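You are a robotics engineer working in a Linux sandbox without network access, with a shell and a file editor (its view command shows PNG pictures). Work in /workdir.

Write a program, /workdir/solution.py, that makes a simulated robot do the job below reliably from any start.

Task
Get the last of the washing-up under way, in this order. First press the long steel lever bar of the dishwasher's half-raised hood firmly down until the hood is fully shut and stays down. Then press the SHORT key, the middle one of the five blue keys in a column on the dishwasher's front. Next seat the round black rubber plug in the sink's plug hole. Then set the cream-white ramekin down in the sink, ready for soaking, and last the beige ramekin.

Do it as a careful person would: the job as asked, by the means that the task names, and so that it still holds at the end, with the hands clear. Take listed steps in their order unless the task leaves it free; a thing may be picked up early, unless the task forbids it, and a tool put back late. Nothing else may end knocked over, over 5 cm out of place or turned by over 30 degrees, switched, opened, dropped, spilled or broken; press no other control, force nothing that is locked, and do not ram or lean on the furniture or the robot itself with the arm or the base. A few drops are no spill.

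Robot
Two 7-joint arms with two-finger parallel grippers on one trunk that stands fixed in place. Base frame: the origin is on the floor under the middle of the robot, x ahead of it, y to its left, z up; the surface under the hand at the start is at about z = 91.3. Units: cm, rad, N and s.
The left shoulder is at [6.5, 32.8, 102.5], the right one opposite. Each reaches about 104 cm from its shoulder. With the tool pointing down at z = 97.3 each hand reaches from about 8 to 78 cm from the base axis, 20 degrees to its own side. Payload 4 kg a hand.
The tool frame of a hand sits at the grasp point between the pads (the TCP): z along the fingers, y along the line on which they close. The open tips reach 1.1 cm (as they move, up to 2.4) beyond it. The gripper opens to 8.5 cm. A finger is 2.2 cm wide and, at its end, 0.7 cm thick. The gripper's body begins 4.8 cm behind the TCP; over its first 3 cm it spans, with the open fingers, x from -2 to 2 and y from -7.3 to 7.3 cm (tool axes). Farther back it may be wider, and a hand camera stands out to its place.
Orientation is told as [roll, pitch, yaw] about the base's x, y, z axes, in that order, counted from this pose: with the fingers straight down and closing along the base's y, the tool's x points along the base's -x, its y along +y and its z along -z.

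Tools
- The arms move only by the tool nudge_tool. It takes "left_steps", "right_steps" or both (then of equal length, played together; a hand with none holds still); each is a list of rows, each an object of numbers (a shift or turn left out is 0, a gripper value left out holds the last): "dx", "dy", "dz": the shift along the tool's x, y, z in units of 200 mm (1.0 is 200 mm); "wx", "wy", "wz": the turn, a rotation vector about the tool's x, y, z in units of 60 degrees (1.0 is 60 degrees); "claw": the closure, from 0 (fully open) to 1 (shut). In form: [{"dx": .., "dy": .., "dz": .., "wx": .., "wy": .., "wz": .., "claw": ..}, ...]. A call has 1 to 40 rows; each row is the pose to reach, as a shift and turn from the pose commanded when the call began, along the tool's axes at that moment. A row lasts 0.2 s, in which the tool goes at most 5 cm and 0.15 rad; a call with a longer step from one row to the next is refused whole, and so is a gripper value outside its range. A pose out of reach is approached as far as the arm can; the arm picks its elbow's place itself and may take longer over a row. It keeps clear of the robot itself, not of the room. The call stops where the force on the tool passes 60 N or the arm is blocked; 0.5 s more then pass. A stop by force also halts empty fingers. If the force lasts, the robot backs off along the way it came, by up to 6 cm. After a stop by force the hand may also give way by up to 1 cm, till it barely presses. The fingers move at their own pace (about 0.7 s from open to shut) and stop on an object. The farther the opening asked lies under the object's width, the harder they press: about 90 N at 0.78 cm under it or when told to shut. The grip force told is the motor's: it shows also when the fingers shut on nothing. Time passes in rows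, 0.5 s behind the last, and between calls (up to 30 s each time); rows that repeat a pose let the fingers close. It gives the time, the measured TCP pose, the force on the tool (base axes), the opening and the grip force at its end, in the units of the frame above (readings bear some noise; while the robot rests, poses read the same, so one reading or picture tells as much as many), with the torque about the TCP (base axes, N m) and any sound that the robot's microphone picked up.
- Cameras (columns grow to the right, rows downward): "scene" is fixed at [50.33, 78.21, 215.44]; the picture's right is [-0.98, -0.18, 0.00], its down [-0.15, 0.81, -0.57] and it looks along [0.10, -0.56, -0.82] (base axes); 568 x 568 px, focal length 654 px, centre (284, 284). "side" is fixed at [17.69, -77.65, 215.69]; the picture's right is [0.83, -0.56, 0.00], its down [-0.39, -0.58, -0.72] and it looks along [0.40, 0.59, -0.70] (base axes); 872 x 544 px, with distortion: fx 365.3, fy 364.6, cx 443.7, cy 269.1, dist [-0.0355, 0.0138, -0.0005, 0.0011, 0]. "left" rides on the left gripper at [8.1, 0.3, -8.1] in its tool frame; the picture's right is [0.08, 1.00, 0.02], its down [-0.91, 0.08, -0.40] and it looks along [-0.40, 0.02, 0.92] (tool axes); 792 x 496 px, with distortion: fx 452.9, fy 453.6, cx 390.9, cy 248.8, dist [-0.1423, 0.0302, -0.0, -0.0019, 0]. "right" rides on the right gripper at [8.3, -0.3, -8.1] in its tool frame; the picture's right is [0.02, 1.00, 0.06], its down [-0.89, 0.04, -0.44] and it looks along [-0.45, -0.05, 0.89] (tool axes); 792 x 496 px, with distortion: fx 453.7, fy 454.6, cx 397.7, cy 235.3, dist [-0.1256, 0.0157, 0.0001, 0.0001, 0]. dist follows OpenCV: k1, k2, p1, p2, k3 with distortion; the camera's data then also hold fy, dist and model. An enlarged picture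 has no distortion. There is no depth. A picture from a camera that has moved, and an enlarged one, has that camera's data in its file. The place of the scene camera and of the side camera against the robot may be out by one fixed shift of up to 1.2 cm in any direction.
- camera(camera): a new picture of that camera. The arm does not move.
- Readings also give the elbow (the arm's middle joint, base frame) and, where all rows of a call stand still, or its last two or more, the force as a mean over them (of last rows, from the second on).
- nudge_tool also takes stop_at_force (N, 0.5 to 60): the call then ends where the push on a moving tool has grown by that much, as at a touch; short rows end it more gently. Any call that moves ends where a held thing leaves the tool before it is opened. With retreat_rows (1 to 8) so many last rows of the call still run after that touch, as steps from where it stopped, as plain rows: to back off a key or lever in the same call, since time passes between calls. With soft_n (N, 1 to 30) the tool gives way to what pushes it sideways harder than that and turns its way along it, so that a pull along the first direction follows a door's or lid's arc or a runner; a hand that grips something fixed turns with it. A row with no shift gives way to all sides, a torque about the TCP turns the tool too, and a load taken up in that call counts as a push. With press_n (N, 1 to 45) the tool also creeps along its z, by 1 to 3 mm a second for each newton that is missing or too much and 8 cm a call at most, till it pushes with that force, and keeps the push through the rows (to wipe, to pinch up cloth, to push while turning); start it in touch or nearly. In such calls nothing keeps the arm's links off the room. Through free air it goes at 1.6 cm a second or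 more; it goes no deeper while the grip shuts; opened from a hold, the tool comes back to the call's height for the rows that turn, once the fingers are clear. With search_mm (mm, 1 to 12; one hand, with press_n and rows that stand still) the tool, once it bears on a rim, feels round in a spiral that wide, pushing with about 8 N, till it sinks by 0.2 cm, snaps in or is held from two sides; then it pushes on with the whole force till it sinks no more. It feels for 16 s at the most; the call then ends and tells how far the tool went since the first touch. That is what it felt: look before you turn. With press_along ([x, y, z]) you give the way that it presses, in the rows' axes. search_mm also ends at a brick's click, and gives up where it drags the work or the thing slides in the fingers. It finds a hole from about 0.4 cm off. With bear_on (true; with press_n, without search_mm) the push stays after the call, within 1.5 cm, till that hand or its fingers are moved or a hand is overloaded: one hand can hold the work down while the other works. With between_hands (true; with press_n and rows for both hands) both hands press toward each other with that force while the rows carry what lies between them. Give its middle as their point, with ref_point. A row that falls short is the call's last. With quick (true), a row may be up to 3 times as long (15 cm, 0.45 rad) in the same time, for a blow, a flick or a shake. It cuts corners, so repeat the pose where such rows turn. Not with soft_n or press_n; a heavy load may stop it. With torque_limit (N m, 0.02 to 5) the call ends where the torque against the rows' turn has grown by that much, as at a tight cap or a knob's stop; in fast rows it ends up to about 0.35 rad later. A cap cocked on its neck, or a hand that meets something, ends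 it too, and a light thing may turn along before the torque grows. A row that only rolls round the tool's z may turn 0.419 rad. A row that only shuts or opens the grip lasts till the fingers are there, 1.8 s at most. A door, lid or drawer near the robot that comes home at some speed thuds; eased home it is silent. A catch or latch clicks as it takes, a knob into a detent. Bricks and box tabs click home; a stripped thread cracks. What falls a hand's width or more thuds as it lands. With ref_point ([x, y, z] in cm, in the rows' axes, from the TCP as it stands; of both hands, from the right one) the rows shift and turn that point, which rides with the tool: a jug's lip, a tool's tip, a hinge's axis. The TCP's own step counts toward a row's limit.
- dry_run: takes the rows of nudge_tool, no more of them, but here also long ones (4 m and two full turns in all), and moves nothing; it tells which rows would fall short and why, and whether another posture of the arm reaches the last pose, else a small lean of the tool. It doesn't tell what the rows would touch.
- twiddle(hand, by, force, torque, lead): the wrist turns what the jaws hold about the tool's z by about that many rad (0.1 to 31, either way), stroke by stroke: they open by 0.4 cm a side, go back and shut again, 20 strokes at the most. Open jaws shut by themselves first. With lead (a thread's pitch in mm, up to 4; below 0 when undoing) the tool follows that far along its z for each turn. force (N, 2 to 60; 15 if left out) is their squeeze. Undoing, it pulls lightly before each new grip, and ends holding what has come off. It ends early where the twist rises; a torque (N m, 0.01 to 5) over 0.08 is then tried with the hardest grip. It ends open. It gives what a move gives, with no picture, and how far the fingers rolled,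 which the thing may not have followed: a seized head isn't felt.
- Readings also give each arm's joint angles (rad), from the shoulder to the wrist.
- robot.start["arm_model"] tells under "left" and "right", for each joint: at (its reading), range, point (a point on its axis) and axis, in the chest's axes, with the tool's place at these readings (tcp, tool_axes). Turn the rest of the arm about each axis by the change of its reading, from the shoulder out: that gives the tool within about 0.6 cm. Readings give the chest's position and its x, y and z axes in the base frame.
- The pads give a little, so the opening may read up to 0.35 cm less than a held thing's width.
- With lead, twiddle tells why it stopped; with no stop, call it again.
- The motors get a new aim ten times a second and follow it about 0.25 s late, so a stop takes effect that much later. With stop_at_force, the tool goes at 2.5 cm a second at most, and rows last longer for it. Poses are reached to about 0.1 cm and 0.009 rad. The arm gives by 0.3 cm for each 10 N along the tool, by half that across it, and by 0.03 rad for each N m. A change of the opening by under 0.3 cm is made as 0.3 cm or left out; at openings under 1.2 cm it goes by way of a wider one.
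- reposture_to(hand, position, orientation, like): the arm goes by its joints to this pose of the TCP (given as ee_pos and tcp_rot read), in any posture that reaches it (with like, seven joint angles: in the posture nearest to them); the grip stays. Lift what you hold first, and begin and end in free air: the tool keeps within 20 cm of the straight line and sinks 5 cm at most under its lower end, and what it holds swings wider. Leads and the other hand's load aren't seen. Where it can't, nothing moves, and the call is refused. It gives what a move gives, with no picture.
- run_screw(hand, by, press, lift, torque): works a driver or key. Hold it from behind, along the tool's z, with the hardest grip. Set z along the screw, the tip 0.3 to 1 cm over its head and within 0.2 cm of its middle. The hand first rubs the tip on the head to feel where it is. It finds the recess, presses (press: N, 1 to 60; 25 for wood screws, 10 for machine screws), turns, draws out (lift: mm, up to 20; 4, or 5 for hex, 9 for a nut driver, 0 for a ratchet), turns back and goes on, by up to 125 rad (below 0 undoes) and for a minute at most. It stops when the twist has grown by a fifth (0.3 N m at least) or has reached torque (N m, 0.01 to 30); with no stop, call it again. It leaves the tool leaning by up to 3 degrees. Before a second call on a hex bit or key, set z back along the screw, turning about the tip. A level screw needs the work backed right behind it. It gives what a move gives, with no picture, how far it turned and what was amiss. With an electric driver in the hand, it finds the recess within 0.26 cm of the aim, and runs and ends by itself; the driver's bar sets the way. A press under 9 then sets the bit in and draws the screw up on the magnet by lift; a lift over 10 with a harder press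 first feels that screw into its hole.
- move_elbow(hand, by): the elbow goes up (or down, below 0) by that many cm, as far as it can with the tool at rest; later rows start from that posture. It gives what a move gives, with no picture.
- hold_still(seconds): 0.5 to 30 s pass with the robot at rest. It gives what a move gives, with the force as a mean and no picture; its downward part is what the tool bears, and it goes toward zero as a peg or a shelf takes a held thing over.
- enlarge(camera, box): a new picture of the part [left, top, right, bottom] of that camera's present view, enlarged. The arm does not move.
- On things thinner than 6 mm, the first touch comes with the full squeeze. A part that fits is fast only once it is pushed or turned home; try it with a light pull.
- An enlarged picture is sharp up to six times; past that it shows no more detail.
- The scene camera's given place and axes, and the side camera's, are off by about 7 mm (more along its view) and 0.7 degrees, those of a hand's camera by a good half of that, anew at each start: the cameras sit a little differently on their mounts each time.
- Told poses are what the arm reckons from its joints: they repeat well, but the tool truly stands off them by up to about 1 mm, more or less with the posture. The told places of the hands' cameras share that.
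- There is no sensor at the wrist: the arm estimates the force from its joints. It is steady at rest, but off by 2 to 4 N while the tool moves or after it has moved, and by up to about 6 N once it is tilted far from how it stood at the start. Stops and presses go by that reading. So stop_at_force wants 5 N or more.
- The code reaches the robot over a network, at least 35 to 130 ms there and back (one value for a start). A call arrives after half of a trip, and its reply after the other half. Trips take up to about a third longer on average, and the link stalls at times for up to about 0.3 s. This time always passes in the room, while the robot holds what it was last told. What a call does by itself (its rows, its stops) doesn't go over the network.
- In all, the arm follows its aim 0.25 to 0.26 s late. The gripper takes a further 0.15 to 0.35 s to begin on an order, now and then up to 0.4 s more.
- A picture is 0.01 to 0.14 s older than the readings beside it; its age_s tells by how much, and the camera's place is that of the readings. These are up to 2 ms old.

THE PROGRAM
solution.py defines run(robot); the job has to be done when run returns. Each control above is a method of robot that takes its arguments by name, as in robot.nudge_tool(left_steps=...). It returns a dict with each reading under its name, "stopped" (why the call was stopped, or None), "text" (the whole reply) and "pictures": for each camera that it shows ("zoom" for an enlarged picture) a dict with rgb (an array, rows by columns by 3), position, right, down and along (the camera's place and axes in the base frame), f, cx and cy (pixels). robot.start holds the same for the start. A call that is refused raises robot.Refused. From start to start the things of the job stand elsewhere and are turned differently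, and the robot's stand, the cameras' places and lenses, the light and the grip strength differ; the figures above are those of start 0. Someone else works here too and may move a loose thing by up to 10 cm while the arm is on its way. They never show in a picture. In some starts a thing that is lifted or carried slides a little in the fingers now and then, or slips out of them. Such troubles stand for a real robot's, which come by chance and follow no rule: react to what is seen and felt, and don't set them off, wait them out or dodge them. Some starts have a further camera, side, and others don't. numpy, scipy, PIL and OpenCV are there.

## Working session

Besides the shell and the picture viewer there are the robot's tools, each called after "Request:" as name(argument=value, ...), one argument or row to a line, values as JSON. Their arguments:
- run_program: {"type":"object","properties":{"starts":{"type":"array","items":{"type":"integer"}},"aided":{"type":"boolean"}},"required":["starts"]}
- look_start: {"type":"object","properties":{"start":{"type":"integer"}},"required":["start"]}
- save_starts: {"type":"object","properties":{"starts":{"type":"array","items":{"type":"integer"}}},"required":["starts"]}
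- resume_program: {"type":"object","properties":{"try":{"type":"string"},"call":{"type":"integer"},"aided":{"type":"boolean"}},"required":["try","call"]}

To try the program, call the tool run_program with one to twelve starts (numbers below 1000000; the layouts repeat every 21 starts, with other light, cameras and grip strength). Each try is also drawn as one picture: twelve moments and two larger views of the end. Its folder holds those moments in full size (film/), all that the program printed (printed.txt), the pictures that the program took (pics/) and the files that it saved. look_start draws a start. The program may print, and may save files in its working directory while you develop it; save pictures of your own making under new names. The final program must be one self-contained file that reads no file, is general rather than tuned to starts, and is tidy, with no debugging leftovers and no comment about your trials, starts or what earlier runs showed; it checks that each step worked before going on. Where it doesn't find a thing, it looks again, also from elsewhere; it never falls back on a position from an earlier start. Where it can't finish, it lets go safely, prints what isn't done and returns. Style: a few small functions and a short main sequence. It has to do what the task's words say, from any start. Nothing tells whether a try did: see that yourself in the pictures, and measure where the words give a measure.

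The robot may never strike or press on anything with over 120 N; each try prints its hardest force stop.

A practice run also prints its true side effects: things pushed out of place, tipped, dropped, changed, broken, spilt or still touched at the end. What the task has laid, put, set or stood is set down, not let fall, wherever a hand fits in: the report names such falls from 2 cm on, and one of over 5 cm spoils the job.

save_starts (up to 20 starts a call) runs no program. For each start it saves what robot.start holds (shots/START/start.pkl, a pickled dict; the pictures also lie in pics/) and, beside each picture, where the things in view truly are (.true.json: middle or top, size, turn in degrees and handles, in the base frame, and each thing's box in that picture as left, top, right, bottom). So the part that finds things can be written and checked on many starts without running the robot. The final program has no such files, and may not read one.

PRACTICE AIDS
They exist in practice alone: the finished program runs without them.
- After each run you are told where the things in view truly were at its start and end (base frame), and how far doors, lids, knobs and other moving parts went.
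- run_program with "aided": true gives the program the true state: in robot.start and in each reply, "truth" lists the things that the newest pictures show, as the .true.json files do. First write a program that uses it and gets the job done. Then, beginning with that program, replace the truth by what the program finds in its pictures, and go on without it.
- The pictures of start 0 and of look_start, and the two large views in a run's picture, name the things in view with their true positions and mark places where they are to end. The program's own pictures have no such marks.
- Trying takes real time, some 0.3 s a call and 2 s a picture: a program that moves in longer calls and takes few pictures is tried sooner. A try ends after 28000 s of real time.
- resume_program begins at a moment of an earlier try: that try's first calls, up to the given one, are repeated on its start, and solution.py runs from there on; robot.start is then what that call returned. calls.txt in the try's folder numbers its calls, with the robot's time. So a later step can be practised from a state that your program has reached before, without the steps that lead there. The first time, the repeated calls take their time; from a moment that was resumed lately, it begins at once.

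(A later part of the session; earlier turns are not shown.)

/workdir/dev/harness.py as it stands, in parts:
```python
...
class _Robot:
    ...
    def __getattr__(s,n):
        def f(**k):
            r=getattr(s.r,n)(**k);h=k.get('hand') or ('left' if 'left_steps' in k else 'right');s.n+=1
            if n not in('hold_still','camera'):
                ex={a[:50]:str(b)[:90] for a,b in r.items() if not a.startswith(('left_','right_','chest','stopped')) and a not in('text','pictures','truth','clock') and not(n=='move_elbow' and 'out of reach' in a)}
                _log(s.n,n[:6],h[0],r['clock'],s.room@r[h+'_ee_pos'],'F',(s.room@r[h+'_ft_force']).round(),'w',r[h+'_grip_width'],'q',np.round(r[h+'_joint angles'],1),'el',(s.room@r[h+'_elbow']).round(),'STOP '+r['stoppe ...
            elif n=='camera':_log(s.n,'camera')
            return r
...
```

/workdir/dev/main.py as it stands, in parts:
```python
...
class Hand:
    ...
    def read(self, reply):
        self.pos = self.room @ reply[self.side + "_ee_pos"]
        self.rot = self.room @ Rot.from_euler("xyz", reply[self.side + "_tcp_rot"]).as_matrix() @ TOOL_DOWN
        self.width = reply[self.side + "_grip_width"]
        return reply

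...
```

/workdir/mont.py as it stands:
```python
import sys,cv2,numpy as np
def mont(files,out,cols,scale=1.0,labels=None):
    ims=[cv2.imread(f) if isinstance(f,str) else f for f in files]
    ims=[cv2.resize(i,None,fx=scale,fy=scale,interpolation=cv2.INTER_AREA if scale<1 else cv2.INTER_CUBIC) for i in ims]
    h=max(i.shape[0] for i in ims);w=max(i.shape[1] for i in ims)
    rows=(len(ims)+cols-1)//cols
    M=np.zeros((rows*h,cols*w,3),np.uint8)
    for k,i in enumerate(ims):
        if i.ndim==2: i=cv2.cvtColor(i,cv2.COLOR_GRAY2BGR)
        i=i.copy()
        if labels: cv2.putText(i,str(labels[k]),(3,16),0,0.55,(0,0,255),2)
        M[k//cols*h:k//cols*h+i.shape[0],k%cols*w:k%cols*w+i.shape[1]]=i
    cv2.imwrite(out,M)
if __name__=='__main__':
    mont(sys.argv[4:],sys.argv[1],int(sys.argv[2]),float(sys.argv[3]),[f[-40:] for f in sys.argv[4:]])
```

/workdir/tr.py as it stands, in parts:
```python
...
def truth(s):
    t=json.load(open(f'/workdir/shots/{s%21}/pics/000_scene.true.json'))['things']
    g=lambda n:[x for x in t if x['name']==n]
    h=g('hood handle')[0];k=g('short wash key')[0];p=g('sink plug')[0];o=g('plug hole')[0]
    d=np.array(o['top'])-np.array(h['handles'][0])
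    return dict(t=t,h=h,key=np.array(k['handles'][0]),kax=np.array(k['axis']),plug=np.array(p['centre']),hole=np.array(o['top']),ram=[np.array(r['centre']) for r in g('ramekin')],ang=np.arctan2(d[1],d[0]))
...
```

```bash
cd /workdir && cat > lg.py <<'E'
# print a run's log with places relative to the true plug hole
import sys,re,ast,glob,numpy as np
from tr import truth
def lines(d):
    L=open(d+'/log.txt').read().splitlines();r=ast.literal_eval(L[0][5:]);R=np.array([r,[-r[1],r[0],0],[0,0,1]]);o=R@truth(int(d.split('start')[-1].split('_')[0]))['hole']
    def f(m):
        x=np.array(m.group(2).split(),float)
        return m.group(0) if len(x)!=3 or m.group(1)=='F ' else m.group(1)+('[%.0f %.0f %.0f]' if m.group(1)=='l ' else '[%.2f %.2f %.2f]')%tuple(x-o)
    return [re.sub(' +',' ',re.sub(r'(..)\[([-\d. ]+)\]',f,l)) for l in L[1:]]
if __name__=='__main__':print('\n'.join(lines(sorted(glob.glob('runs/*'+sys.argv[1]))[-1])))
E
python3 lg.py 007_start23 | grep -v 'camera\|move_e\|middle_key\|plug_hole' | cut -c1-210
```

```text
1 nudge_ l 2.4 [-85.79 30.59 35.78] F [-0. -1. 2.] w 8.52 q [ 1.4 -1. 1. 2.2 0.8 1.6 2.5] el [-118 27 65] {"left joints allow a turn about the tool's z of": '[0.873, -6.283]'}
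2 repost l 8.4 [-67.93 39.60 14.27] F [ 1. -3. 4.] w 8.52 q [ 1.4 -1.7 2.4 2.2 -1. 0.4 1.7] el [-125 31 37] 
3 nudge_ l 9.2 [-67.91 39.59 14.30] F [ 1. -3. 4.] w 8.52 q [ 1.4 -1.7 2.4 2.2 -1. 0.4 1.7] el [-125 31 37] {"left joints allow a turn about the tool's z of": '[3.491, -4.887]'}
6 nudge_ l 12.0 [-66.86 41.53 28.34] F [ 1. -3. 2.] w 8.52 q [ 1.6 -0.8 2.3 2.2 -1.1 0.5 1.1] el [-110 30 69] {"left joints allow a turn about the tool's z of": '[4.363, -4.189]'}
>> fix SHORT key -> ([-44.20 41.42 7.25], [ 0.02 -0. -0.04 -0. -0. -0. ])
9 nudge_ l 16.4 [-66.65 39.44 15.44] F [ 1. -4. 2.] w 8.52 q [ 1.4 -1.6 2.2 2.2 -0.6 0.1 2.4] el [-124 32 40] {"left joints allow a turn about the tool's z of": '[2.443, -6.109]'}
12 nudge_ l 20.6 [-58.10 41.35 8.55] F [ 1. -2. 3.] w 8.52 q [ 1.4 -2.2 2. 1.8 0.6 0.5 3. ] el [-117 28 16] {"left joints allow a turn about the tool's z of": '[0.0, -6.283]'}
15 nudge_ l 25.0 [-55.56 40.48 15.27] F [ 1. -3. 2.] w 8.52 q [ 1.9 -1.4 2.1 2.2 -0.4 -0.3 1.9] el [-109 43 47] {"left joints allow a turn about the tool's z of": '[3.142, -5.934]'}
18 nudge_ l 29.4 [-58.16 40.34 8.40] F [ 2. -3. 2.] w 8.52 q [ 1.6 -2. 2.3 1.9 -0.8 0.4 1.5] el [-118 34 25] {"left joints allow a turn about the tool's z of": '[2.793, -4.887]'}
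21 nudge_ l 32.1 [-69.71 39.12 11.78] F [ 2. -3. 3.] w 8.52 q [ 1.4 -1.7 2.4 2. -0.7 0.5 1.4] el [-124 31 37] {"left joints allow a turn about the tool's z of": '[3.316, -4.887]'}
>> fix SHORT key -> ([-44.49 41.56 6.79], [-0.37 0.06 -0.38 -0. 0. -0. ])
24 nudge_ l 36.3 [-74.53 53.43 31.85] F [ 0. -3. 3.] w 8.52 q [ 1.4 -1.2 2.2 2. -0.9 0.7 0.9] el [-122 29 57] {"left joints allow a turn about the tool's z of": '[4.014, -4.189]'}
25 nudge_ l 39.6 [-73.53 53.51 64.74] F [ 1. -3. 4.] w 8.52 q [ 1.2 -1. 1.7 2. -1.4 0.8 0.9] el [-122 21 64] {"left joints allow a turn about the tool's z of": '[4.538, -3.84]'}
28 nudge_ l 42.4 [-73.53 53.53 79.76] F [ 0. -3. 2.] w 8.52 q [ 1.1 -0.6 1.6 1.6 -1.2 0.9 0.2] el [-113 14 75] {"left joints allow a turn about the tool's z of": '[4.538, -3.316]'}
31 nudge_ l 44.9 [-73.52 53.53 92.76] F [ 1. -4. 3.] w 8.52 q [ 1.3 -0.4 1.8 1. -0.9 1.2 -0.5] el [-105 15 79] {"left joints allow a turn about the tool's z of": '[4.363, -2.618]'}
>> lever_bar -> [-59.69 49.56 90.69]
34 nudge_ l 47.5 [-67.17 46.93 91.80] F [ 1. -3. 4.] w 8.52 q [ 1. -0.2 1.6 1.1 -1. 1.3 -0.6] el [-98 9 82] {"left joints allow a turn about the tool's z of": '[4.538, -2.443]'}
35 nudge_ l 51.1 [-60.08 49.29 90.78] F [ 1. -3. 2.] w 8.52 q [ 1.4 -0.2 1.8 1.1 -0.9 1.1 -0.6] el [-97 12 82] {"left joints allow a turn about the tool's z of": '[4.538, -2.443]'}
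36 nudge_ l 54.1 [-60.02 49.33 90.94] F [ 1. -3. 5.] w 2.49 q [ 1.4 -0.2 1.8 1.1 -0.9 1.1 -0.6] el [-98 12 82] {"left joints allow a turn about the tool's z of": '[4.538, -2.443]'}
37 nudge_ l 61.5 [-59.83 49.28 81.05] F [ 7. 4. 12.] w 2.49 q [ 1.1 -0.3 1.5 1.5 -1.1 0.9 -0.1] el [-101 10 81] {"left joints allow a turn about the tool's z of": '[4.712, -2.967]'}
38 nudge_ l 68.9 [-58.36 49.29 70.88] F [ 8. -4. 12.] w 2.49 q [ 1.3 -0.6 1.5 1.9 -1.5 0.5 0.6] el [-109 17 76] {"left joints allow a turn about the tool's z of": '[5.061, -3.665]'}
39 nudge_ l 76.3 [-55.87 49.31 61.48] F [10. -6. 12.] w 2.49 q [ 1.6 -0.7 1.8 2.1 -2. 0.7 1.3] el [-109 26 73] {"left joints allow a turn about the tool's z of": '[1.92, -5.585]'}
40 nudge_ l 83.7 [-52.14 49.32 52.19] F [ 7. -5. 9.] w 2.49 q [ 1.9 -1. 2.1 2.2 -2.2 1. 1.7] el [-105 38 64] {"left joints allow a turn about the tool's z of": '[1.571, -6.109]'}
41 nudge_ l 91.5 [-50.32 49.31 48.64] F [-2. -4. 5.] w 2.49 q [ 2. -1.2 2.1 2.2 -2.2 1.2 1.9] el [-102 43 56] STOP row 34 (left hand): the arm was blocked (hand on something outside); the comman {"left joints a
42 nudge_ l 95.0 [-50.31 49.33 48.81] F [-1. -3. 3.] w 8.52 q [ 2. -1.2 2.1 2.2 -2.2 1.2 1.9] el [-102 43 56] {"left joints allow a turn about the tool's z of": '[1.571, -6.283]', 'stops so far': '1'}
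>> press_bar_down -> True
43 nudge_ l 97.0 [-58.80 45.94 45.06] F [ 1. -3. 2.] w 8.52 q [ 1.8 -1.3 2.2 2.3 -1.9 1.2 1.9] el [-110 41 53] {"left joints allow a turn about the tool's z of": '[1.222, -6.283]', 'stops so far': '1'}
44 nudge_ l 100.0 [-61.90 49.54 62.95] F [ 2. -4. 2.] w 8.52 q [ 1.5 -0.2 2. 1.5 -0.7 1.1 -0.3] el [-97 13 82] {"left joints allow a turn about the tool's z of": '[4.712, -2.793]', 'stops so far': '1'}
47 nudge_ l 102.8 [-63.93 49.46 48.97] F [ 1. -3. 2.] w 8.52 q [ 1.4 -0.6 1.9 2. -1. 0.7 0.4] el [-108 20 76] {"left joints allow a turn about the tool's z of": '[4.712, -3.665]', 'stops so far': '1'}
>> lever_bar -> [-49.48 49.51 48.59]
50 nudge_ l 106.8 [-62.45 45.52 16.80] F [ 1. -5. 2.] w 8.52 q [ 1.5 -1.7 2. 2.1 -0.9 0. 1.3] el [-121 35 38] {"left joints allow a turn about the tool's z of": '[5.76, -6.283]', 'stops so far': '1'}
51 nudge_ l 108.8 [-62.46 45.54 16.81] F [ 2. -4. 2.] w 0.0 q [ 1.5 -1.6 2.1 2.1 -0.9 0. 1.3] el [-121 35 38] {"left joints allow a turn about the tool's z of": '[5.76, -6.283]', 'stops so far': '1'}
52 nudge_ l 111.1 [-49.81 41.46 7.11] F [ 2. -3. 3.] w 0.0 q [ 1.7 -2.1 2.1 1.8 -0.8 0.2 1.5] el [-111 36 19] {"left joints allow a turn about the tool's z of": '[2.094, -4.887]', 'stops so far': '1'}
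53 nudge_ l 113.0 [-48.21 41.33 6.89] F [ 1. -4. 4.] w 0.0 q [ 1.8 -2.1 2.1 1.8 -0.8 0.2 1.5] el [-110 36 18] {"left joints allow a turn about the tool's z of": '[1.92, -4.887]', 'stops so far': '1'}
54 nudge_ l 117.2 [-46.76 41.40 6.97] F [-2. -3. 3.] w 0.0 q [ 1.8 -2.2 2.1 1.8 -0.8 0.2 1.5] el [-108 36 17] STOP row 18 (left hand): the force on the tool changed by as much as was asked; the {"left joints al
55 nudge_ l 118.5 [-52.68 40.93 7.41] F [ 2. -3. 2.] w 0.0 q [ 1.7 -2.1 2.2 1.9 -0.8 0.3 1.5] el [-113 35 20] {"left joints allow a turn about the tool's z of": '[2.443, -4.887]', 'stops so far': '1'}
56 nudge_ l 120.3 [-66.41 47.46 16.89] F [ 2. -4. 1.] w 0.0 q [ 1.5 -1.5 2.2 2.1 -0.9 0.3 1.2] el [-121 35 45] {"left joints allow a turn about the tool's z of": '[4.014, -4.538]', 'stops so far': '1'}
57 nudge_ r 121.5 [-21.36 -20.08 50.67] F [-0. -1. 2.] w 8.52 q [ 1.9 -0.6 1.1 1.6 0.6 1.8 2.1] el [-23 -51 75] {"right joints allow a turn about the tool's z of": '[5.76, -1.396]', 'stops so far': '1'}
60 nudge_ r 123.8 [-11.45 -23.09 50.70] F [-1. 1. 1.] w 8.52 q [ 1.9 -0.7 1.3 1.5 0.7 1.8 2.3] el [-20 -52 73] {"right joints allow a turn about the tool's z of": '[6.109, -0.873]', 'stops so far': '1'}
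>> fix plug hole -> ([-0.44 -0.14 -1.07], [ 0.01 -0. 0. 0. -0. 0.01])
63 nudge_ r 126.8 [-6.45 -12.21 40.70] F [-1. 1. 1.] w 8.52 q [ 2.3 -0.8 1.6 1.5 0.9 1.5 2. ] el [-16 -43 71] {"right joints allow a turn about the tool's z of": '[5.585, -1.396]', 'stops so far': '1'}
66 nudge_ r 129.7 [7.58 -24.13 47.65] F [-1. 1. 0.] w 8.52 q [ 1.9 -0.7 1.6 1.5 1.1 1.4 2.1] el [-21 -52 74] {"right joints allow a turn about the tool's z of": '[5.76, -1.047]', 'stops so far': '1'}
69 nudge_ r 132.6 [-9.46 -25.13 51.67] F [ 2. -1. 2.] w 8.52 q [ 1.7 -0.5 1.3 1.6 0.7 1.7 2. ] el [-28 -53 77] {"right joints allow a turn about the tool's z of": '[5.585, -1.396]', 'stops so far': '1'}
72 nudge_ r 135.2 [-21.42 -23.10 53.70] F [-0. -0. 1.] w 8.52 q [ 1.7 -0.5 1. 1.6 0.5 1.8 2.1] el [-28 -53 77] {"right joints allow a turn about the tool's z of": '[5.76, -1.222]', 'stops so far': '1'}
75 repost r 143.4 [-12.45 -20.15 54.66] F [-2. 1. 1.] w 8.52 q [-0.1 -0.1 0. 1.7 0.1 1.2 -0.1] el [-49 -45 82] {'stops so far': '1'}
76 nudge_ r 144.2 [-12.45 -20.15 54.69] F [-2. 1. 1.] w 8.52 q [-0.1 -0.1 0. 1.7 0.1 1.2 -0.1] el [-49 -45 82] {"right joints allow a turn about the tool's z of": '[2.967, -3.316]', 'stops so far': '1'}
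79 nudge_ r 148.0 [-6.43 -10.12 40.74] F [-1. 1. -2.] w 8.52 q [-0.1 0.1 0.1 2.2 -1.2 0.3 1.4] el [-42 -40 82] {"right joints allow a turn about the tool's z of": '[4.538, -4.014]', 'stops so far': '1'}
82 nudge_ r 151.6 [-3.43 -8.19 40.63] F [1. 0. 0.] w 8.52 q [ 0.1 0.4 0.3 1.4 -0.2 1.2 0.6] el [-32 -29 79] {"right joints allow a turn about the tool's z of": '[4.189, -3.316]', 'stops so far': '1'}
85 nudge_ r 154.9 [-0.52 -2.09 16.89] F [-1. 0. 1.] w 8.52 q [-0.3 0.8 -0.2 1.8 -0.6 0.2 1.2] el [-18 -29 70] {"right joints allow a turn about the tool's z of": '[4.887, -3.491]', 'stops so far': '1'}
>> fix plug hole -> ([0.01 0.07 0.65], [-0.17 0.24 0.02 0.01 -0.01 -0. ])
>> round_things -> (plug 0.81 [11.40 -27.61 32.18] r3.1)
>> round_things -> (beige ramekin 0.86 [1.13 -28.39 32.18] r3.4, plug 0.68 [10.23 -27.87 32.18] r3.3)
>> round_things -> (cream-white ramekin 0.86 [-11.74 -28.26 32.18] r3.4, beige ramekin 0.64 [-1.21 -28.13 32.18] r3.2, beige ramekin 0.64 [0.87 -28.13 32.18] r3.3, plug 0.53 [9.45 -27.74 32.18] r3.1)
>> round_things -> (cream-white ramekin 0.89 [-11.87 -27.87 32.18] r3.4, beige ramekin 0.88 [0.74 -27.87 32.18] r3.5, plug 0.64 [11.14 -27.09 32.18] r3.3)
>> counter_things -> (91.38, {'plug': '[12.85 -27.96 29.18]', 'beige ramekin': '[0.79 -28.09 29.18]', 'cream-white ramekin': '[-11.82 -28.08 29.18]'})
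88 nudge_ r 159.2 [-0.49 -2.15 37.19] F [-1. 1. -0.] w 8.52 q [-0.1 0.4 0.1 1.6 -0.5 0.8 0.9] el [-30 -31 78] {"right joints allow a turn about the tool's z of": '[4.363, -3.316]', 'stops so far': '1'}
90 nudge_ r 163.2 [8.59 -28.86 41.32] F [-2. 1. -1.] w 8.52 q [-0.1 0.3 0.5 1.7 -0.2 0.8 0.2] el [-34 -34 81] {"right joints allow a turn about the tool's z of": '[3.84, -4.014]', 'stops so far': '1'}
92 nudge_ r 164.8 [8.64 -28.82 41.24] F [ 1. 1. -0.] w 8.52 q [-0.1 0.3 0.5 1.7 -0.2 0.8 0.2] el [-34 -34 81] {"right joints allow a turn about the tool's z of": '[3.84, -4.014]', 'stops so far': '1'}
>> round_things -> (beige ramekin 0.81 [0.85 -27.80 29.48] r3.2, plug 0.78 [13.25 -27.64 29.48] r3.6)
>> hover plug -> (12, 25.29)
95 nudge_ r 167.7 [8.66 -28.81 41.31] F [-0. 1. -1.] w 4.23 q [-0.1 0.3 0.5 1.7 -0.2 0.8 0.2] el [-34 -34 81] {"right joints allow a turn about the tool's z of": '[3.84, -4.014]', 'stops so far': '1'}
96 nudge_ r 168.8 [10.53 -28.28 37.36] F [-0. 1. 0.] w 4.23 q [-0.2 0.4 0.5 1.7 -0.3 0.7 0.2] el [-31 -33 79] {"right joints allow a turn about the tool's z of": '[3.84, -4.014]', 'stops so far': '1'}
97 nudge_ r 172.4 [12.56 -27.73 32.97] F [ 1. -0. -0.] w 4.23 q [-0.2 0.5 0.4 1.7 -0.4 0.6 0.3] el [-28 -32 78] {"right joints allow a turn about the tool's z of": '[4.014, -4.014]', 'stops so far': '1'}
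98 nudge_ r 174.1 [12.56 -27.75 33.02] F [ 1. -0. 0.] w 1.92 q [-0.2 0.5 0.4 1.7 -0.4 0.6 0.3] el [-28 -32 78] {"right joints allow a turn about the tool's z of": '[4.014, -4.014]', 'stops so far': '1'}
99 nudge_ r 176.2 [12.60 -27.85 38.06] F [-1. 1. -2.] w 1.92 q [-0.2 0.4 0.5 1.6 -0.3 0.7 0.2] el [-30 -32 79] {"right joints allow a turn about the tool's z of": '[3.84, -3.84]', 'stops so far': '1'}
>> take plug -> True
>> goal plug -> ([0.01 0.07 0.65], 70)
100 nudge_ r 177.0 [12.58 -27.85 37.99] F [-1. 1. -2.] w 1.92 q [-0.2 0.4 0.5 1.6 -0.3 0.7 0.2] el [-30 -32 79] {"right joints allow a turn about the tool's z of": '[3.84, -3.84]', 'stops so far': '1'}
101 nudge_ r 180.2 [-0.15 -0.46 37.25] F [-0. -1. 0.] w 1.92 q [-0.1 0.5 0.1 1.5 -0.4 0.8 0.8] el [-29 -30 78] {"right joints allow a turn about the tool's z of": '[4.363, -3.316]', 'stops so far': '1'}
103 nudge_ r 184.0 [-0.18 -0.62 7.82] F [-0. -2. 0.] w 1.92 q [-0.3 1. -0.2 1.7 -0.5 0.1 1.1] el [-13 -26 63] {"right joints allow a turn about the tool's z of": '[4.887, -3.491]', 'stops so far': '1'}
105 nudge_ r 192.7 [-0.10 -0.61 4.04] F [-1. 0. -1.] w 1.92 q [-0.3 1.1 -0.2 1.7 -1.1 0.1 1.7] el [-11 -25 61] STOP row 31 (right hand): the force on the tool changed by as much as was asked; the {"right joints
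106 nudge_ r 196.5 [-0.13 -0.71 4.02] F [-0. -2. 1.] w 1.92 q [-0.3 1.1 -0.2 1.7 -1. 0.1 1.7] el [-11 -25 60] STOP row 16 (right hand): the force on the tool changed by as much as was asked; the {"right joints 
>> set_down plug -> True
107 nudge_ r 198.1 [-0.17 -0.72 3.95] F [-1. -0. 0.] w 4.23 q [-0.3 1.1 -0.2 1.7 -1. 0.1 1.7] el [-11 -25 60] {"right joints allow a turn about the tool's z of": '[5.061, -3.665]', 'stops so far': '1'}
108 nudge_ r 199.4 [-1.14 -3.09 9.45] F [ 2. -0. -2.] w 4.23 q [-0.3 0.9 -0.2 1.8 -1. 0.1 1.7] el [-14 -27 66] {"right joints allow a turn about the tool's z of": '[4.887, -3.665]', 'stops so far': '1'}
109 nudge_ r 200.4 [-1.37 -3.92 12.65] F [-0. -0. -0.] w 4.2 q [-0.2 0.8 -0.1 1.8 -1. 0.2 1.6] el [-18 -26 69] {"right joints allow a turn about the tool's z of": '[4.887, -3.491]', 'stops so far': '1'}
>> round_things -> (plug 0.88 [-0.23 0.15 0.95] r3.5)
>> hover plug -> (70, 25)
112 nudge_ r 204.2 [-1.31 -3.97 37.21] F [-1. 0. 0.] w 4.23 q [ 0.1 0.4 0.4 1.6 -0.6 0.9 1. ] el [-32 -28 78] {"right joints allow a turn about the tool's z of": '[4.538, -3.316]', 'stops so far': '1'}
114 nudge_ r 207.8 [-12.23 -28.09 42.31] F [-0. -0. 1.] w 4.23 q [ 0.3 0.1 0.7 1.8 -0.1 1.3 -0.1] el [-42 -38 82] {"right joints allow a turn about the tool's z of": '[4.014, -3.142]', 'stops so far': '1'}
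116 nudge_ r 209.5 [-12.06 -28.11 42.15] F [-0. -0. -0.] w 4.23 q [ 0.3 0.1 0.7 1.8 -0.1 1.3 -0.1] el [-42 -38 82] {"right joints allow a turn about the tool's z of": '[4.014, -3.142]', 'stops so far': '1'}
>> round_things -> (cream-white ramekin 0.89 [-11.66 -27.76 32.18] r3.3)
>> hover cream-white ramekin -> (12, 1.67)
119 nudge_ r 212.3 [-12.07 -28.12 42.16] F [-0. -0. 0.] w 8.52 q [ 0.3 0.1 0.7 1.8 -0.1 1.3 -0.1] el [-42 -38 82] {"right joints allow a turn about the tool's z of": '[4.014, -3.142]', 'stops so far': '1'}
120 nudge_ r 213.4 [-11.81 -27.86 36.56] F [0. 0. 1.] w 8.52 q [ 0.2 0.2 0.7 1.9 -0.1 1.1 -0. ] el [-40 -35 82] {"right joints allow a turn about the tool's z of": '[4.189, -3.142]', 'stops so far': '1'}
121 nudge_ r 217.0 [-11.71 -27.80 31.66] F [0. 0. 1.] w 8.52 q [ 0.2 0.3 0.8 2. -0.2 0.9 0.1] el [-38 -32 81] {"right joints allow a turn about the tool's z of": '[4.189, -3.316]', 'stops so far': '1'}
122 nudge_ r 218.6 [-11.71 -27.78 31.71] F [0. 2. 2.] w 6.75 q [ 0.2 0.3 0.8 2. -0.2 0.9 0.1] el [-38 -32 81] {"right joints allow a turn about the tool's z of": '[4.189, -3.316]', 'stops so far': '1'}
123 nudge_ r 220.6 [-11.74 -27.77 36.68] F [ 0. -1. -0.] w 6.75 q [ 0.3 0.2 0.8 1.9 -0.1 1.1 -0. ] el [-40 -35 82] {"right joints allow a turn about the tool's z of": '[4.189, -3.142]', 'stops so far': '1'}
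>> take cream-white ramekin -> True
>> goal cream-white ramekin -> ([-2.96 -11.04 0.65], 40)
124 nudge_ r 221.3 [-11.71 -27.78 37.19] F [ 0. -0. -1.] w 6.75 q [ 0.3 0.2 0.8 1.9 -0.1 1.1 -0. ] el [-40 -35 82] {"right joints allow a turn about the tool's z of": '[4.189, -3.142]', 'stops so far': '1'}
125 nudge_ r 223.5 [-2.93 -11.01 37.20] F [1. 0. 0.] w 6.75 q [ 0.2 0.5 0.6 1.4 -0.3 1.3 0.3] el [-32 -23 76] {"right joints allow a turn about the tool's z of": '[3.84, -3.84]', 'stops so far': '1'}
127 nudge_ r 227.9 [-2.88 -10.87 6.52] F [-0. -1. -1.] w 6.75 q [-0. 1. 0.2 1.7 -0.4 0.5 0.4] el [-19 -18 64] {"right joints allow a turn about the tool's z of": '[4.014, -3.84]', 'stops so far': '1'}
129 nudge_ r 235.2 [-2.91 -10.96 2.90] F [-0. -0. 2.] w 6.75 q [-0. 1. 0.2 1.6 -0.4 0.5 0.4] el [-18 -17 62] STOP row 29 (right hand): the force on the tool changed by as much as was asked; the {"right joints a
>> set_down cream-white ramekin -> True
130 nudge_ r 236.9 [-2.91 -10.97 2.90] F [ 0. -0. 1.] w 8.52 q [-0. 1. 0.2 1.6 -0.4 0.5 0.4] el [-18 -17 62] {"right joints allow a turn about the tool's z of": '[4.014, -3.84]', 'stops so far': '1'}
131 nudge_ r 238.3 [-3.10 -11.13 8.90] F [ 1. -1. 1.] w 8.52 q [-0. 0.9 0.2 1.7 -0.3 0.6 0.3] el [-20 -19 66] {"right joints allow a turn about the tool's z of": '[4.014, -3.84]', 'stops so far': '1'}
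132 nudge_ r 239.3 [-3.71 -11.57 13.59] F [-1. 1. -1.] w 8.52 q [ 0. 0.8 0.2 1.8 -0.3 0.6 0.3] el [-23 -21 70] {"right joints allow a turn about the tool's z of": '[4.014, -3.84]', 'stops so far': '1'}
>> round_things -> ()
135 nudge_ r 243.1 [-3.76 -11.58 37.28] F [ 1. -1. -0.] w 8.52 q [ 0.1 0.4 0.4 1.5 -0.2 1.2 0.2] el [-32 -28 78] {"right joints allow a turn about the tool's z of": '[4.014, -3.84]', 'stops so far': '1'}
137 nudge_ r 246.2 [1.63 -24.10 50.69] F [-1. 1. -2.] w 8.52 q [ 0.2 0. 0.5 1.8 0.2 0.8 -0.4] el [-44 -41 83] {"right joints allow a turn about the tool's z of": '[2.618, -3.316]', 'stops so far': '1'}
139 nudge_ r 247.8 [1.57 -24.16 50.68] F [-1. 1. -1.] w 8.52 q [ 0.2 0. 0.5 1.8 0.2 0.8 -0.4] el [-44 -41 83] {"right joints allow a turn about the tool's z of": '[2.618, -3.316]', 'stops so far': '1'}
>> round_things -> (beige ramekin 0.89 [1.19 -27.73 32.18] r3.3)
>> round_things -> (plug 0.68 [0.14 -0.45 3.65] r3.4)
142 nudge_ r 250.0 [1.57 -24.16 50.68] F [-1. 1. -0.] w 8.52 q [ 0.2 0. 0.5 1.8 0.2 0.8 -0.4] el [-44 -41 83] {"right joints allow a turn about the tool's z of": '[2.618, -3.316]', 'stops so far': '1'}
143 nudge_ r 251.5 [9.54 -22.22 46.62] F [-1. 1. -2.] w 8.52 q [ 0.5 0.2 0.9 2. 0.8 0.1 -1. ] el [-41 -33 82] {"right joints allow a turn about the tool's z of": '[4.189, -4.538]', 'stops so far': '1'}
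145 nudge_ r 253.1 [9.56 -22.20 46.63] F [-1. 2. -1.] w 8.52 q [ 0.5 0.2 0.9 2. 0.8 0.1 -1. ] el [-41 -33 82] {"right joints allow a turn about the tool's z of": '[4.189, -4.538]', 'stops so far': '1'}
>> round_things -> ()
>> round_things -> ()
148 nudge_ r 255.4 [9.56 -22.20 46.63] F [-1. 2. -1.] w 8.52 q [ 0.5 0.2 0.9 2. 0.8 0.1 -1. ] el [-41 -33 82] {"right joints allow a turn about the tool's z of": '[4.189, -4.538]', 'stops so far': '1'}
149 nudge_ r 258.2 [-14.46 -24.07 54.64] F [0. 1. 0.] w 8.52 q [ 0.6 -0.3 0.5 1.7 0.3 1.3 -0.5] el [-47 -52 81] {"right joints allow a turn about the tool's z of": '[2.793, -4.363]', 'stops so far': '1'}
151 nudge_ r 259.8 [-14.48 -24.09 54.66] F [ 1. 1. -1.] w 8.52 q [ 0.6 -0.2 0.5 1.7 0.3 1.3 -0.5] el [-46 -51 81] {"right joints allow a turn about the tool's z of": '[2.793, -4.363]', 'stops so far': '1'}
>> round_things -> (beige ramekin 0.88 [0.54 -27.86 32.18] r3.5)
>> round_things -> (plug 0.93 [-0.77 -0.58 3.65] r3.4)
154 nudge_ r 262.0 [-14.42 -24.12 54.69] F [-0. 1. 0.] w 8.52 q [ 0.6 -0.2 0.5 1.7 0.3 1.3 -0.5] el [-46 -51 81] {"right joints allow a turn about the tool's z of": '[2.793, -4.363]', 'stops so far': '1'}
155 nudge_ r 264.8 [-0.34 -6.14 42.60] F [-1. -0. -0.] w 8.52 q [ 0.3 0.4 0.7 1.6 -0.6 0.9 0.9] el [-36 -28 80] {"right joints allow a turn about the tool's z of": '[4.363, -2.443]', 'stops so far': '1'}
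157 nudge_ r 267.0 [-0.49 -6.09 42.66] F [0. 1. 0.] w 8.52 q [ 0.1 0.3 0.4 1.6 -0.5 0.9 0.8] el [-35 -31 80] {"right joints allow a turn about the tool's z of": '[4.189, -3.491]', 'stops so far': '1'}
>> round_things -> ()
>> round_things -> (plug 0.90 [0.01 0.20 3.65] r3.3)
160 nudge_ r 269.2 [-0.47 -6.12 42.66] F [-0. 0. 0.] w 8.52 q [ 0.1 0.3 0.4 1.6 -0.5 0.9 0.8] el [-35 -31 80] {"right joints allow a turn about the tool's z of": '[4.189, -3.491]', 'stops so far': '1'}
161 nudge_ r 272.1 [9.58 -32.22 52.63] F [ 1. 2. -2.] w 8.52 q [ 0.2 0.1 0.8 1.7 0.1 0.7 -0.2] el [-41 -38 82] {"right joints allow a turn about the tool's z of": '[3.665, -3.316]', 'stops so far': '1'}
163 nudge_ r 273.8 [9.52 -32.13 52.61] F [-1. 3. -2.] w 8.52 q [ 0.2 0.1 0.8 1.7 0.1 0.7 -0.3] el [-41 -38 82] {"right joints allow a turn about the tool's z of": '[3.665, -3.316]', 'stops so far': '1'}
>> round_things -> (beige ramekin 0.75 [1.84 -27.99 32.18] r2.9)
>> round_things -> ()
```

```bash
cd /workdir && sed -i "s/'chest','stopped')/'chest','stop','left joints','right joints')/" dev/harness.py; python3 lg.py 007_start31 | sed 's/ {.*//; s/ q .* el/ el/' | grep -v 'camera\|move_e\|middle_key\|plug_hole' | awk '/>> fix|lever|counter/{print} /counter_things/{p=1} p&&n++<26&&n>1' | cut -c1-130; ls runs/007_start31/pics/*.png | tail -8 | xargs -n1 basename | xargs;  python3 mont.py v/a.png 3 0.65 runs/007_start23/pics/{111,134,141,159}_right.png $(ls runs/007_start31/pics/*.png | tail -2)
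```

```text
>> fix SHORT key -> ([-44.20 42.06 6.37], [ 0.1 -0.01 -0.18 -0. -0. -0. ])
>> fix SHORT key -> ([-44.28 41.89 6.75], [ 0.53 0.09 -0.14 -0. 0. 0. ])
>> lever_bar -> [-59.18 49.89 90.75]
>> lever_bar -> [-49.34 49.87 48.45]
>> fix plug hole -> ([0.78 0.00 -0.17], [ 0. -0. -0. -0. 0. -0.])
>> fix plug hole -> ([-0.01 -0.03 0.16], [ 0.15 -0.17 -0.08 -0. -0. 0. ])
>> counter_things -> (91.34,
88 nudge_ r 151.6 [0.77 -2.17 37.48] F [-1. 1. 1.] w 8.53 el [-26 -33 78]
90 nudge_ r 155.2 [2.86 -24.08 51.02] F [-0. 2. 0.] w 8.53 el [-41 -43 83]
92 nudge_ r 156.8 [2.75 -24.00 51.00] F [-0. 1. 0.] w 8.53 el [-41 -43 83]
>> round_things -> (beige ramekin 0.91 [6.11 -28.61 29.74] r3.7, plug 0.71 [31.20 -13.14 29.74] r3.6)
>> search plug -> [31.20 -13.14 29.44]
95 nudge_ r 158.9 [2.77 -24.00 51.02] F [-0. 1. 0.] w 8.53 el [-41 -43 83]
96 nudge_ r 161.7 [21.89 -15.83 37.51] F [-1. 1. 1.] w 8.53 el [-28 -10 63]
98 nudge_ r 165.2 [21.87 -15.91 34.82] F [-1. 1. 2.] w 8.53 el [-19 -24 71]
>> round_things -> (plug 0.62 [31.04 -13.30 29.74] r3.5)
>> hover plug -> (16.14, 76.00)
101 nudge_ r 168.0 [21.87 -15.90 34.82] F [-1. 1. 1.] w 4.32 el [-19 -24 71]
102 nudge_ r 169.0 [24.89 -15.05 33.33] F [-1. 1. 1.] w 4.32 el [-17 -23 69]
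103 nudge_ r 172.2 [28.26 -14.06 32.42] F [-3. 1. 2.] w 4.32 el [-16 -23 67] STOP row 13 (right hand): the force on the tool chang
>> take plug -> False
104 nudge_ r 173.1 [28.27 -14.05 32.44] F [-5. 1. -0.] w 4.32 el [-16 -23 67]
105 nudge_ r 174.7 [22.73 -15.71 33.97] F [-0. 2. 0.] w 4.32 el [-19 -24 70]
106 nudge_ r 175.4 [21.63 -15.95 34.82] F [-1. -0. 2.] w 4.32 el [-19 -23 71]
>> round_things -> (plug 0.61 [31.12 -13.22 29.74] r3.5)
>> hover plug -> (15.84, 76.00)
109 nudge_ r 177.6 [21.67 -15.93 34.79] F [-1. 0. 2.] w 4.32 el [-19 -23 71]
110 nudge_ r 178.6 [24.97 -15.02 33.31] F [-3. 0. 2.] w 4.32 el [-17 -23 69]
111 nudge_ r 181.8 [28.26 -13.97 32.38] F [-3. -0. 3.] w 4.32 el [-16 -23 67] STOP row 14 (right hand): the force on the tool chan
>> take plug -> False
112 nudge_ r 182.8 [28.24 -13.97 32.39] F [-3. 0. 1.] w 4.32 el [-16 -23 67]
113 nudge_ r 184.2 [22.70 -15.58 34.00] F [-1. 0. 2.] w 4.32 el [-19 -23 70]
122_right.png 131_right.png 140_right.png 149_right.png 158_right.png 167_right.png 176_right.png 184_right.png[ WARN:0@0.006] global loadsave.cpp:275 findDecoder imread_('runs/007_start23/pics/111_right.png'): can't open/read file: check file path/integrity
[ WARN:0@0.006] global loadsave.cpp:275 findDecoder imread_('runs/007_start23/pics/134_right.png'): can't open/read file: check file path/integrity
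[ WARN:0@0.006] global loadsave.cpp:275 findDecoder imread_('runs/007_start23/pics/141_right.png'): can't open/read file: check file path/integrity
[ WARN:0@0.006] global loadsave.cpp:275 findDecoder imread_('runs/007_start23/pics/159_right.png'): can't open/read file: check file path/integrity
Traceback (most recent call last):
  File "/workdir/mont.py", line 15, in <module>
    mont(sys.argv[4:],sys.argv[1],int(sys.argv[2]),float(sys.argv[3]),[f[-40:] for f in sys.argv[4:]])
    ~~~~^^^^^^^^^^^^^^^^^^^^^^^^^^^^^^^^^^^^^^^^^^^^^^^^^^^^^^^^^^^^^^^^^^^^^^^^^^^^^^^^^^^^^^^^^^^^^^
  File "/workdir/mont.py", line 4, in mont
    ims=[cv2.resize(i,None,fx=scale,fy=scale,interpolation=cv2.INTER_AREA if scale<1 else cv2.INTER_CUBIC) for i in ims]
         ~~~~~~~~~~^^^^^^^^^^^^^^^^^^^^^^^^^^^^^^^^^^^^^^^^^^^^^^^^^^^^^^^^^^^^^^^^^^^^^^^^^^^^^^^^^^^^^^^
cv2.error: OpenCV(4.12.0) /io/opencv/modules/imgproc/src/resize.cpp:4208: error: (-215:Assertion failed) !ssize.empty() in function 'resize'
```

View /workdir/v/a.png

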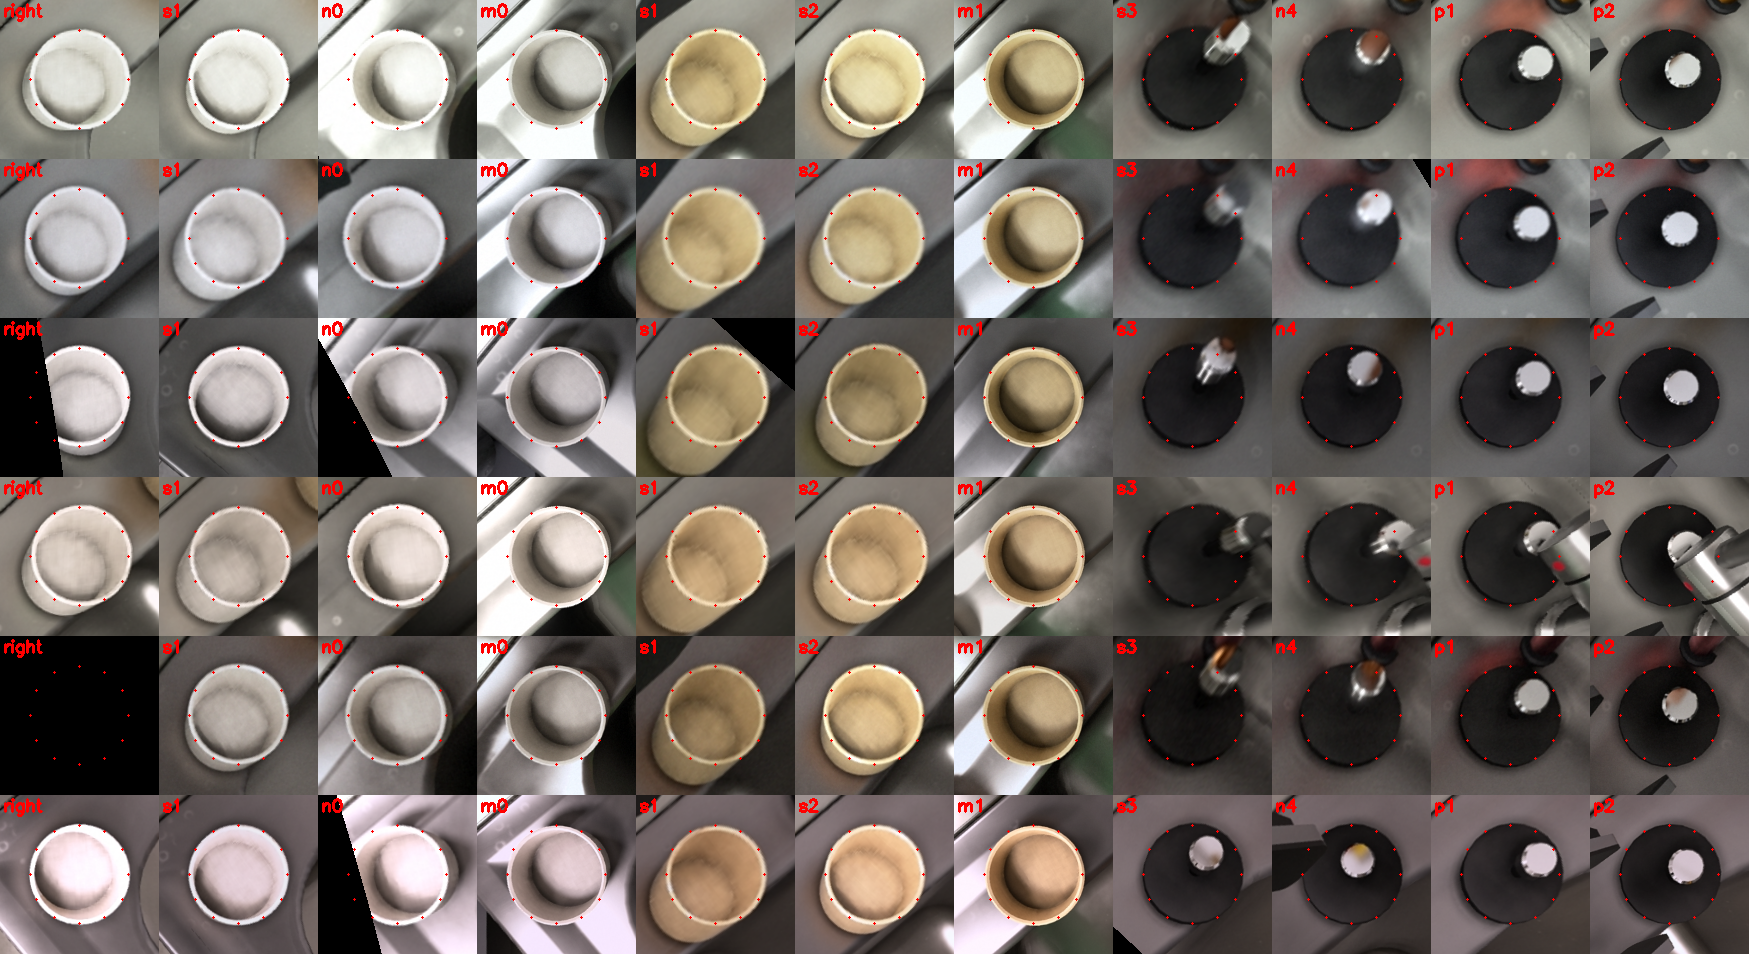

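```bash
cd /workdir && python3 mont.py v/a.png 3 0.6 $(ls runs/007_start23/pics/*.png | tail -8 | sed -n '1p;3p;4p;7p') $(ls runs/007_start31/pics/*.png | tail -1)
```

```text
(no output)
```

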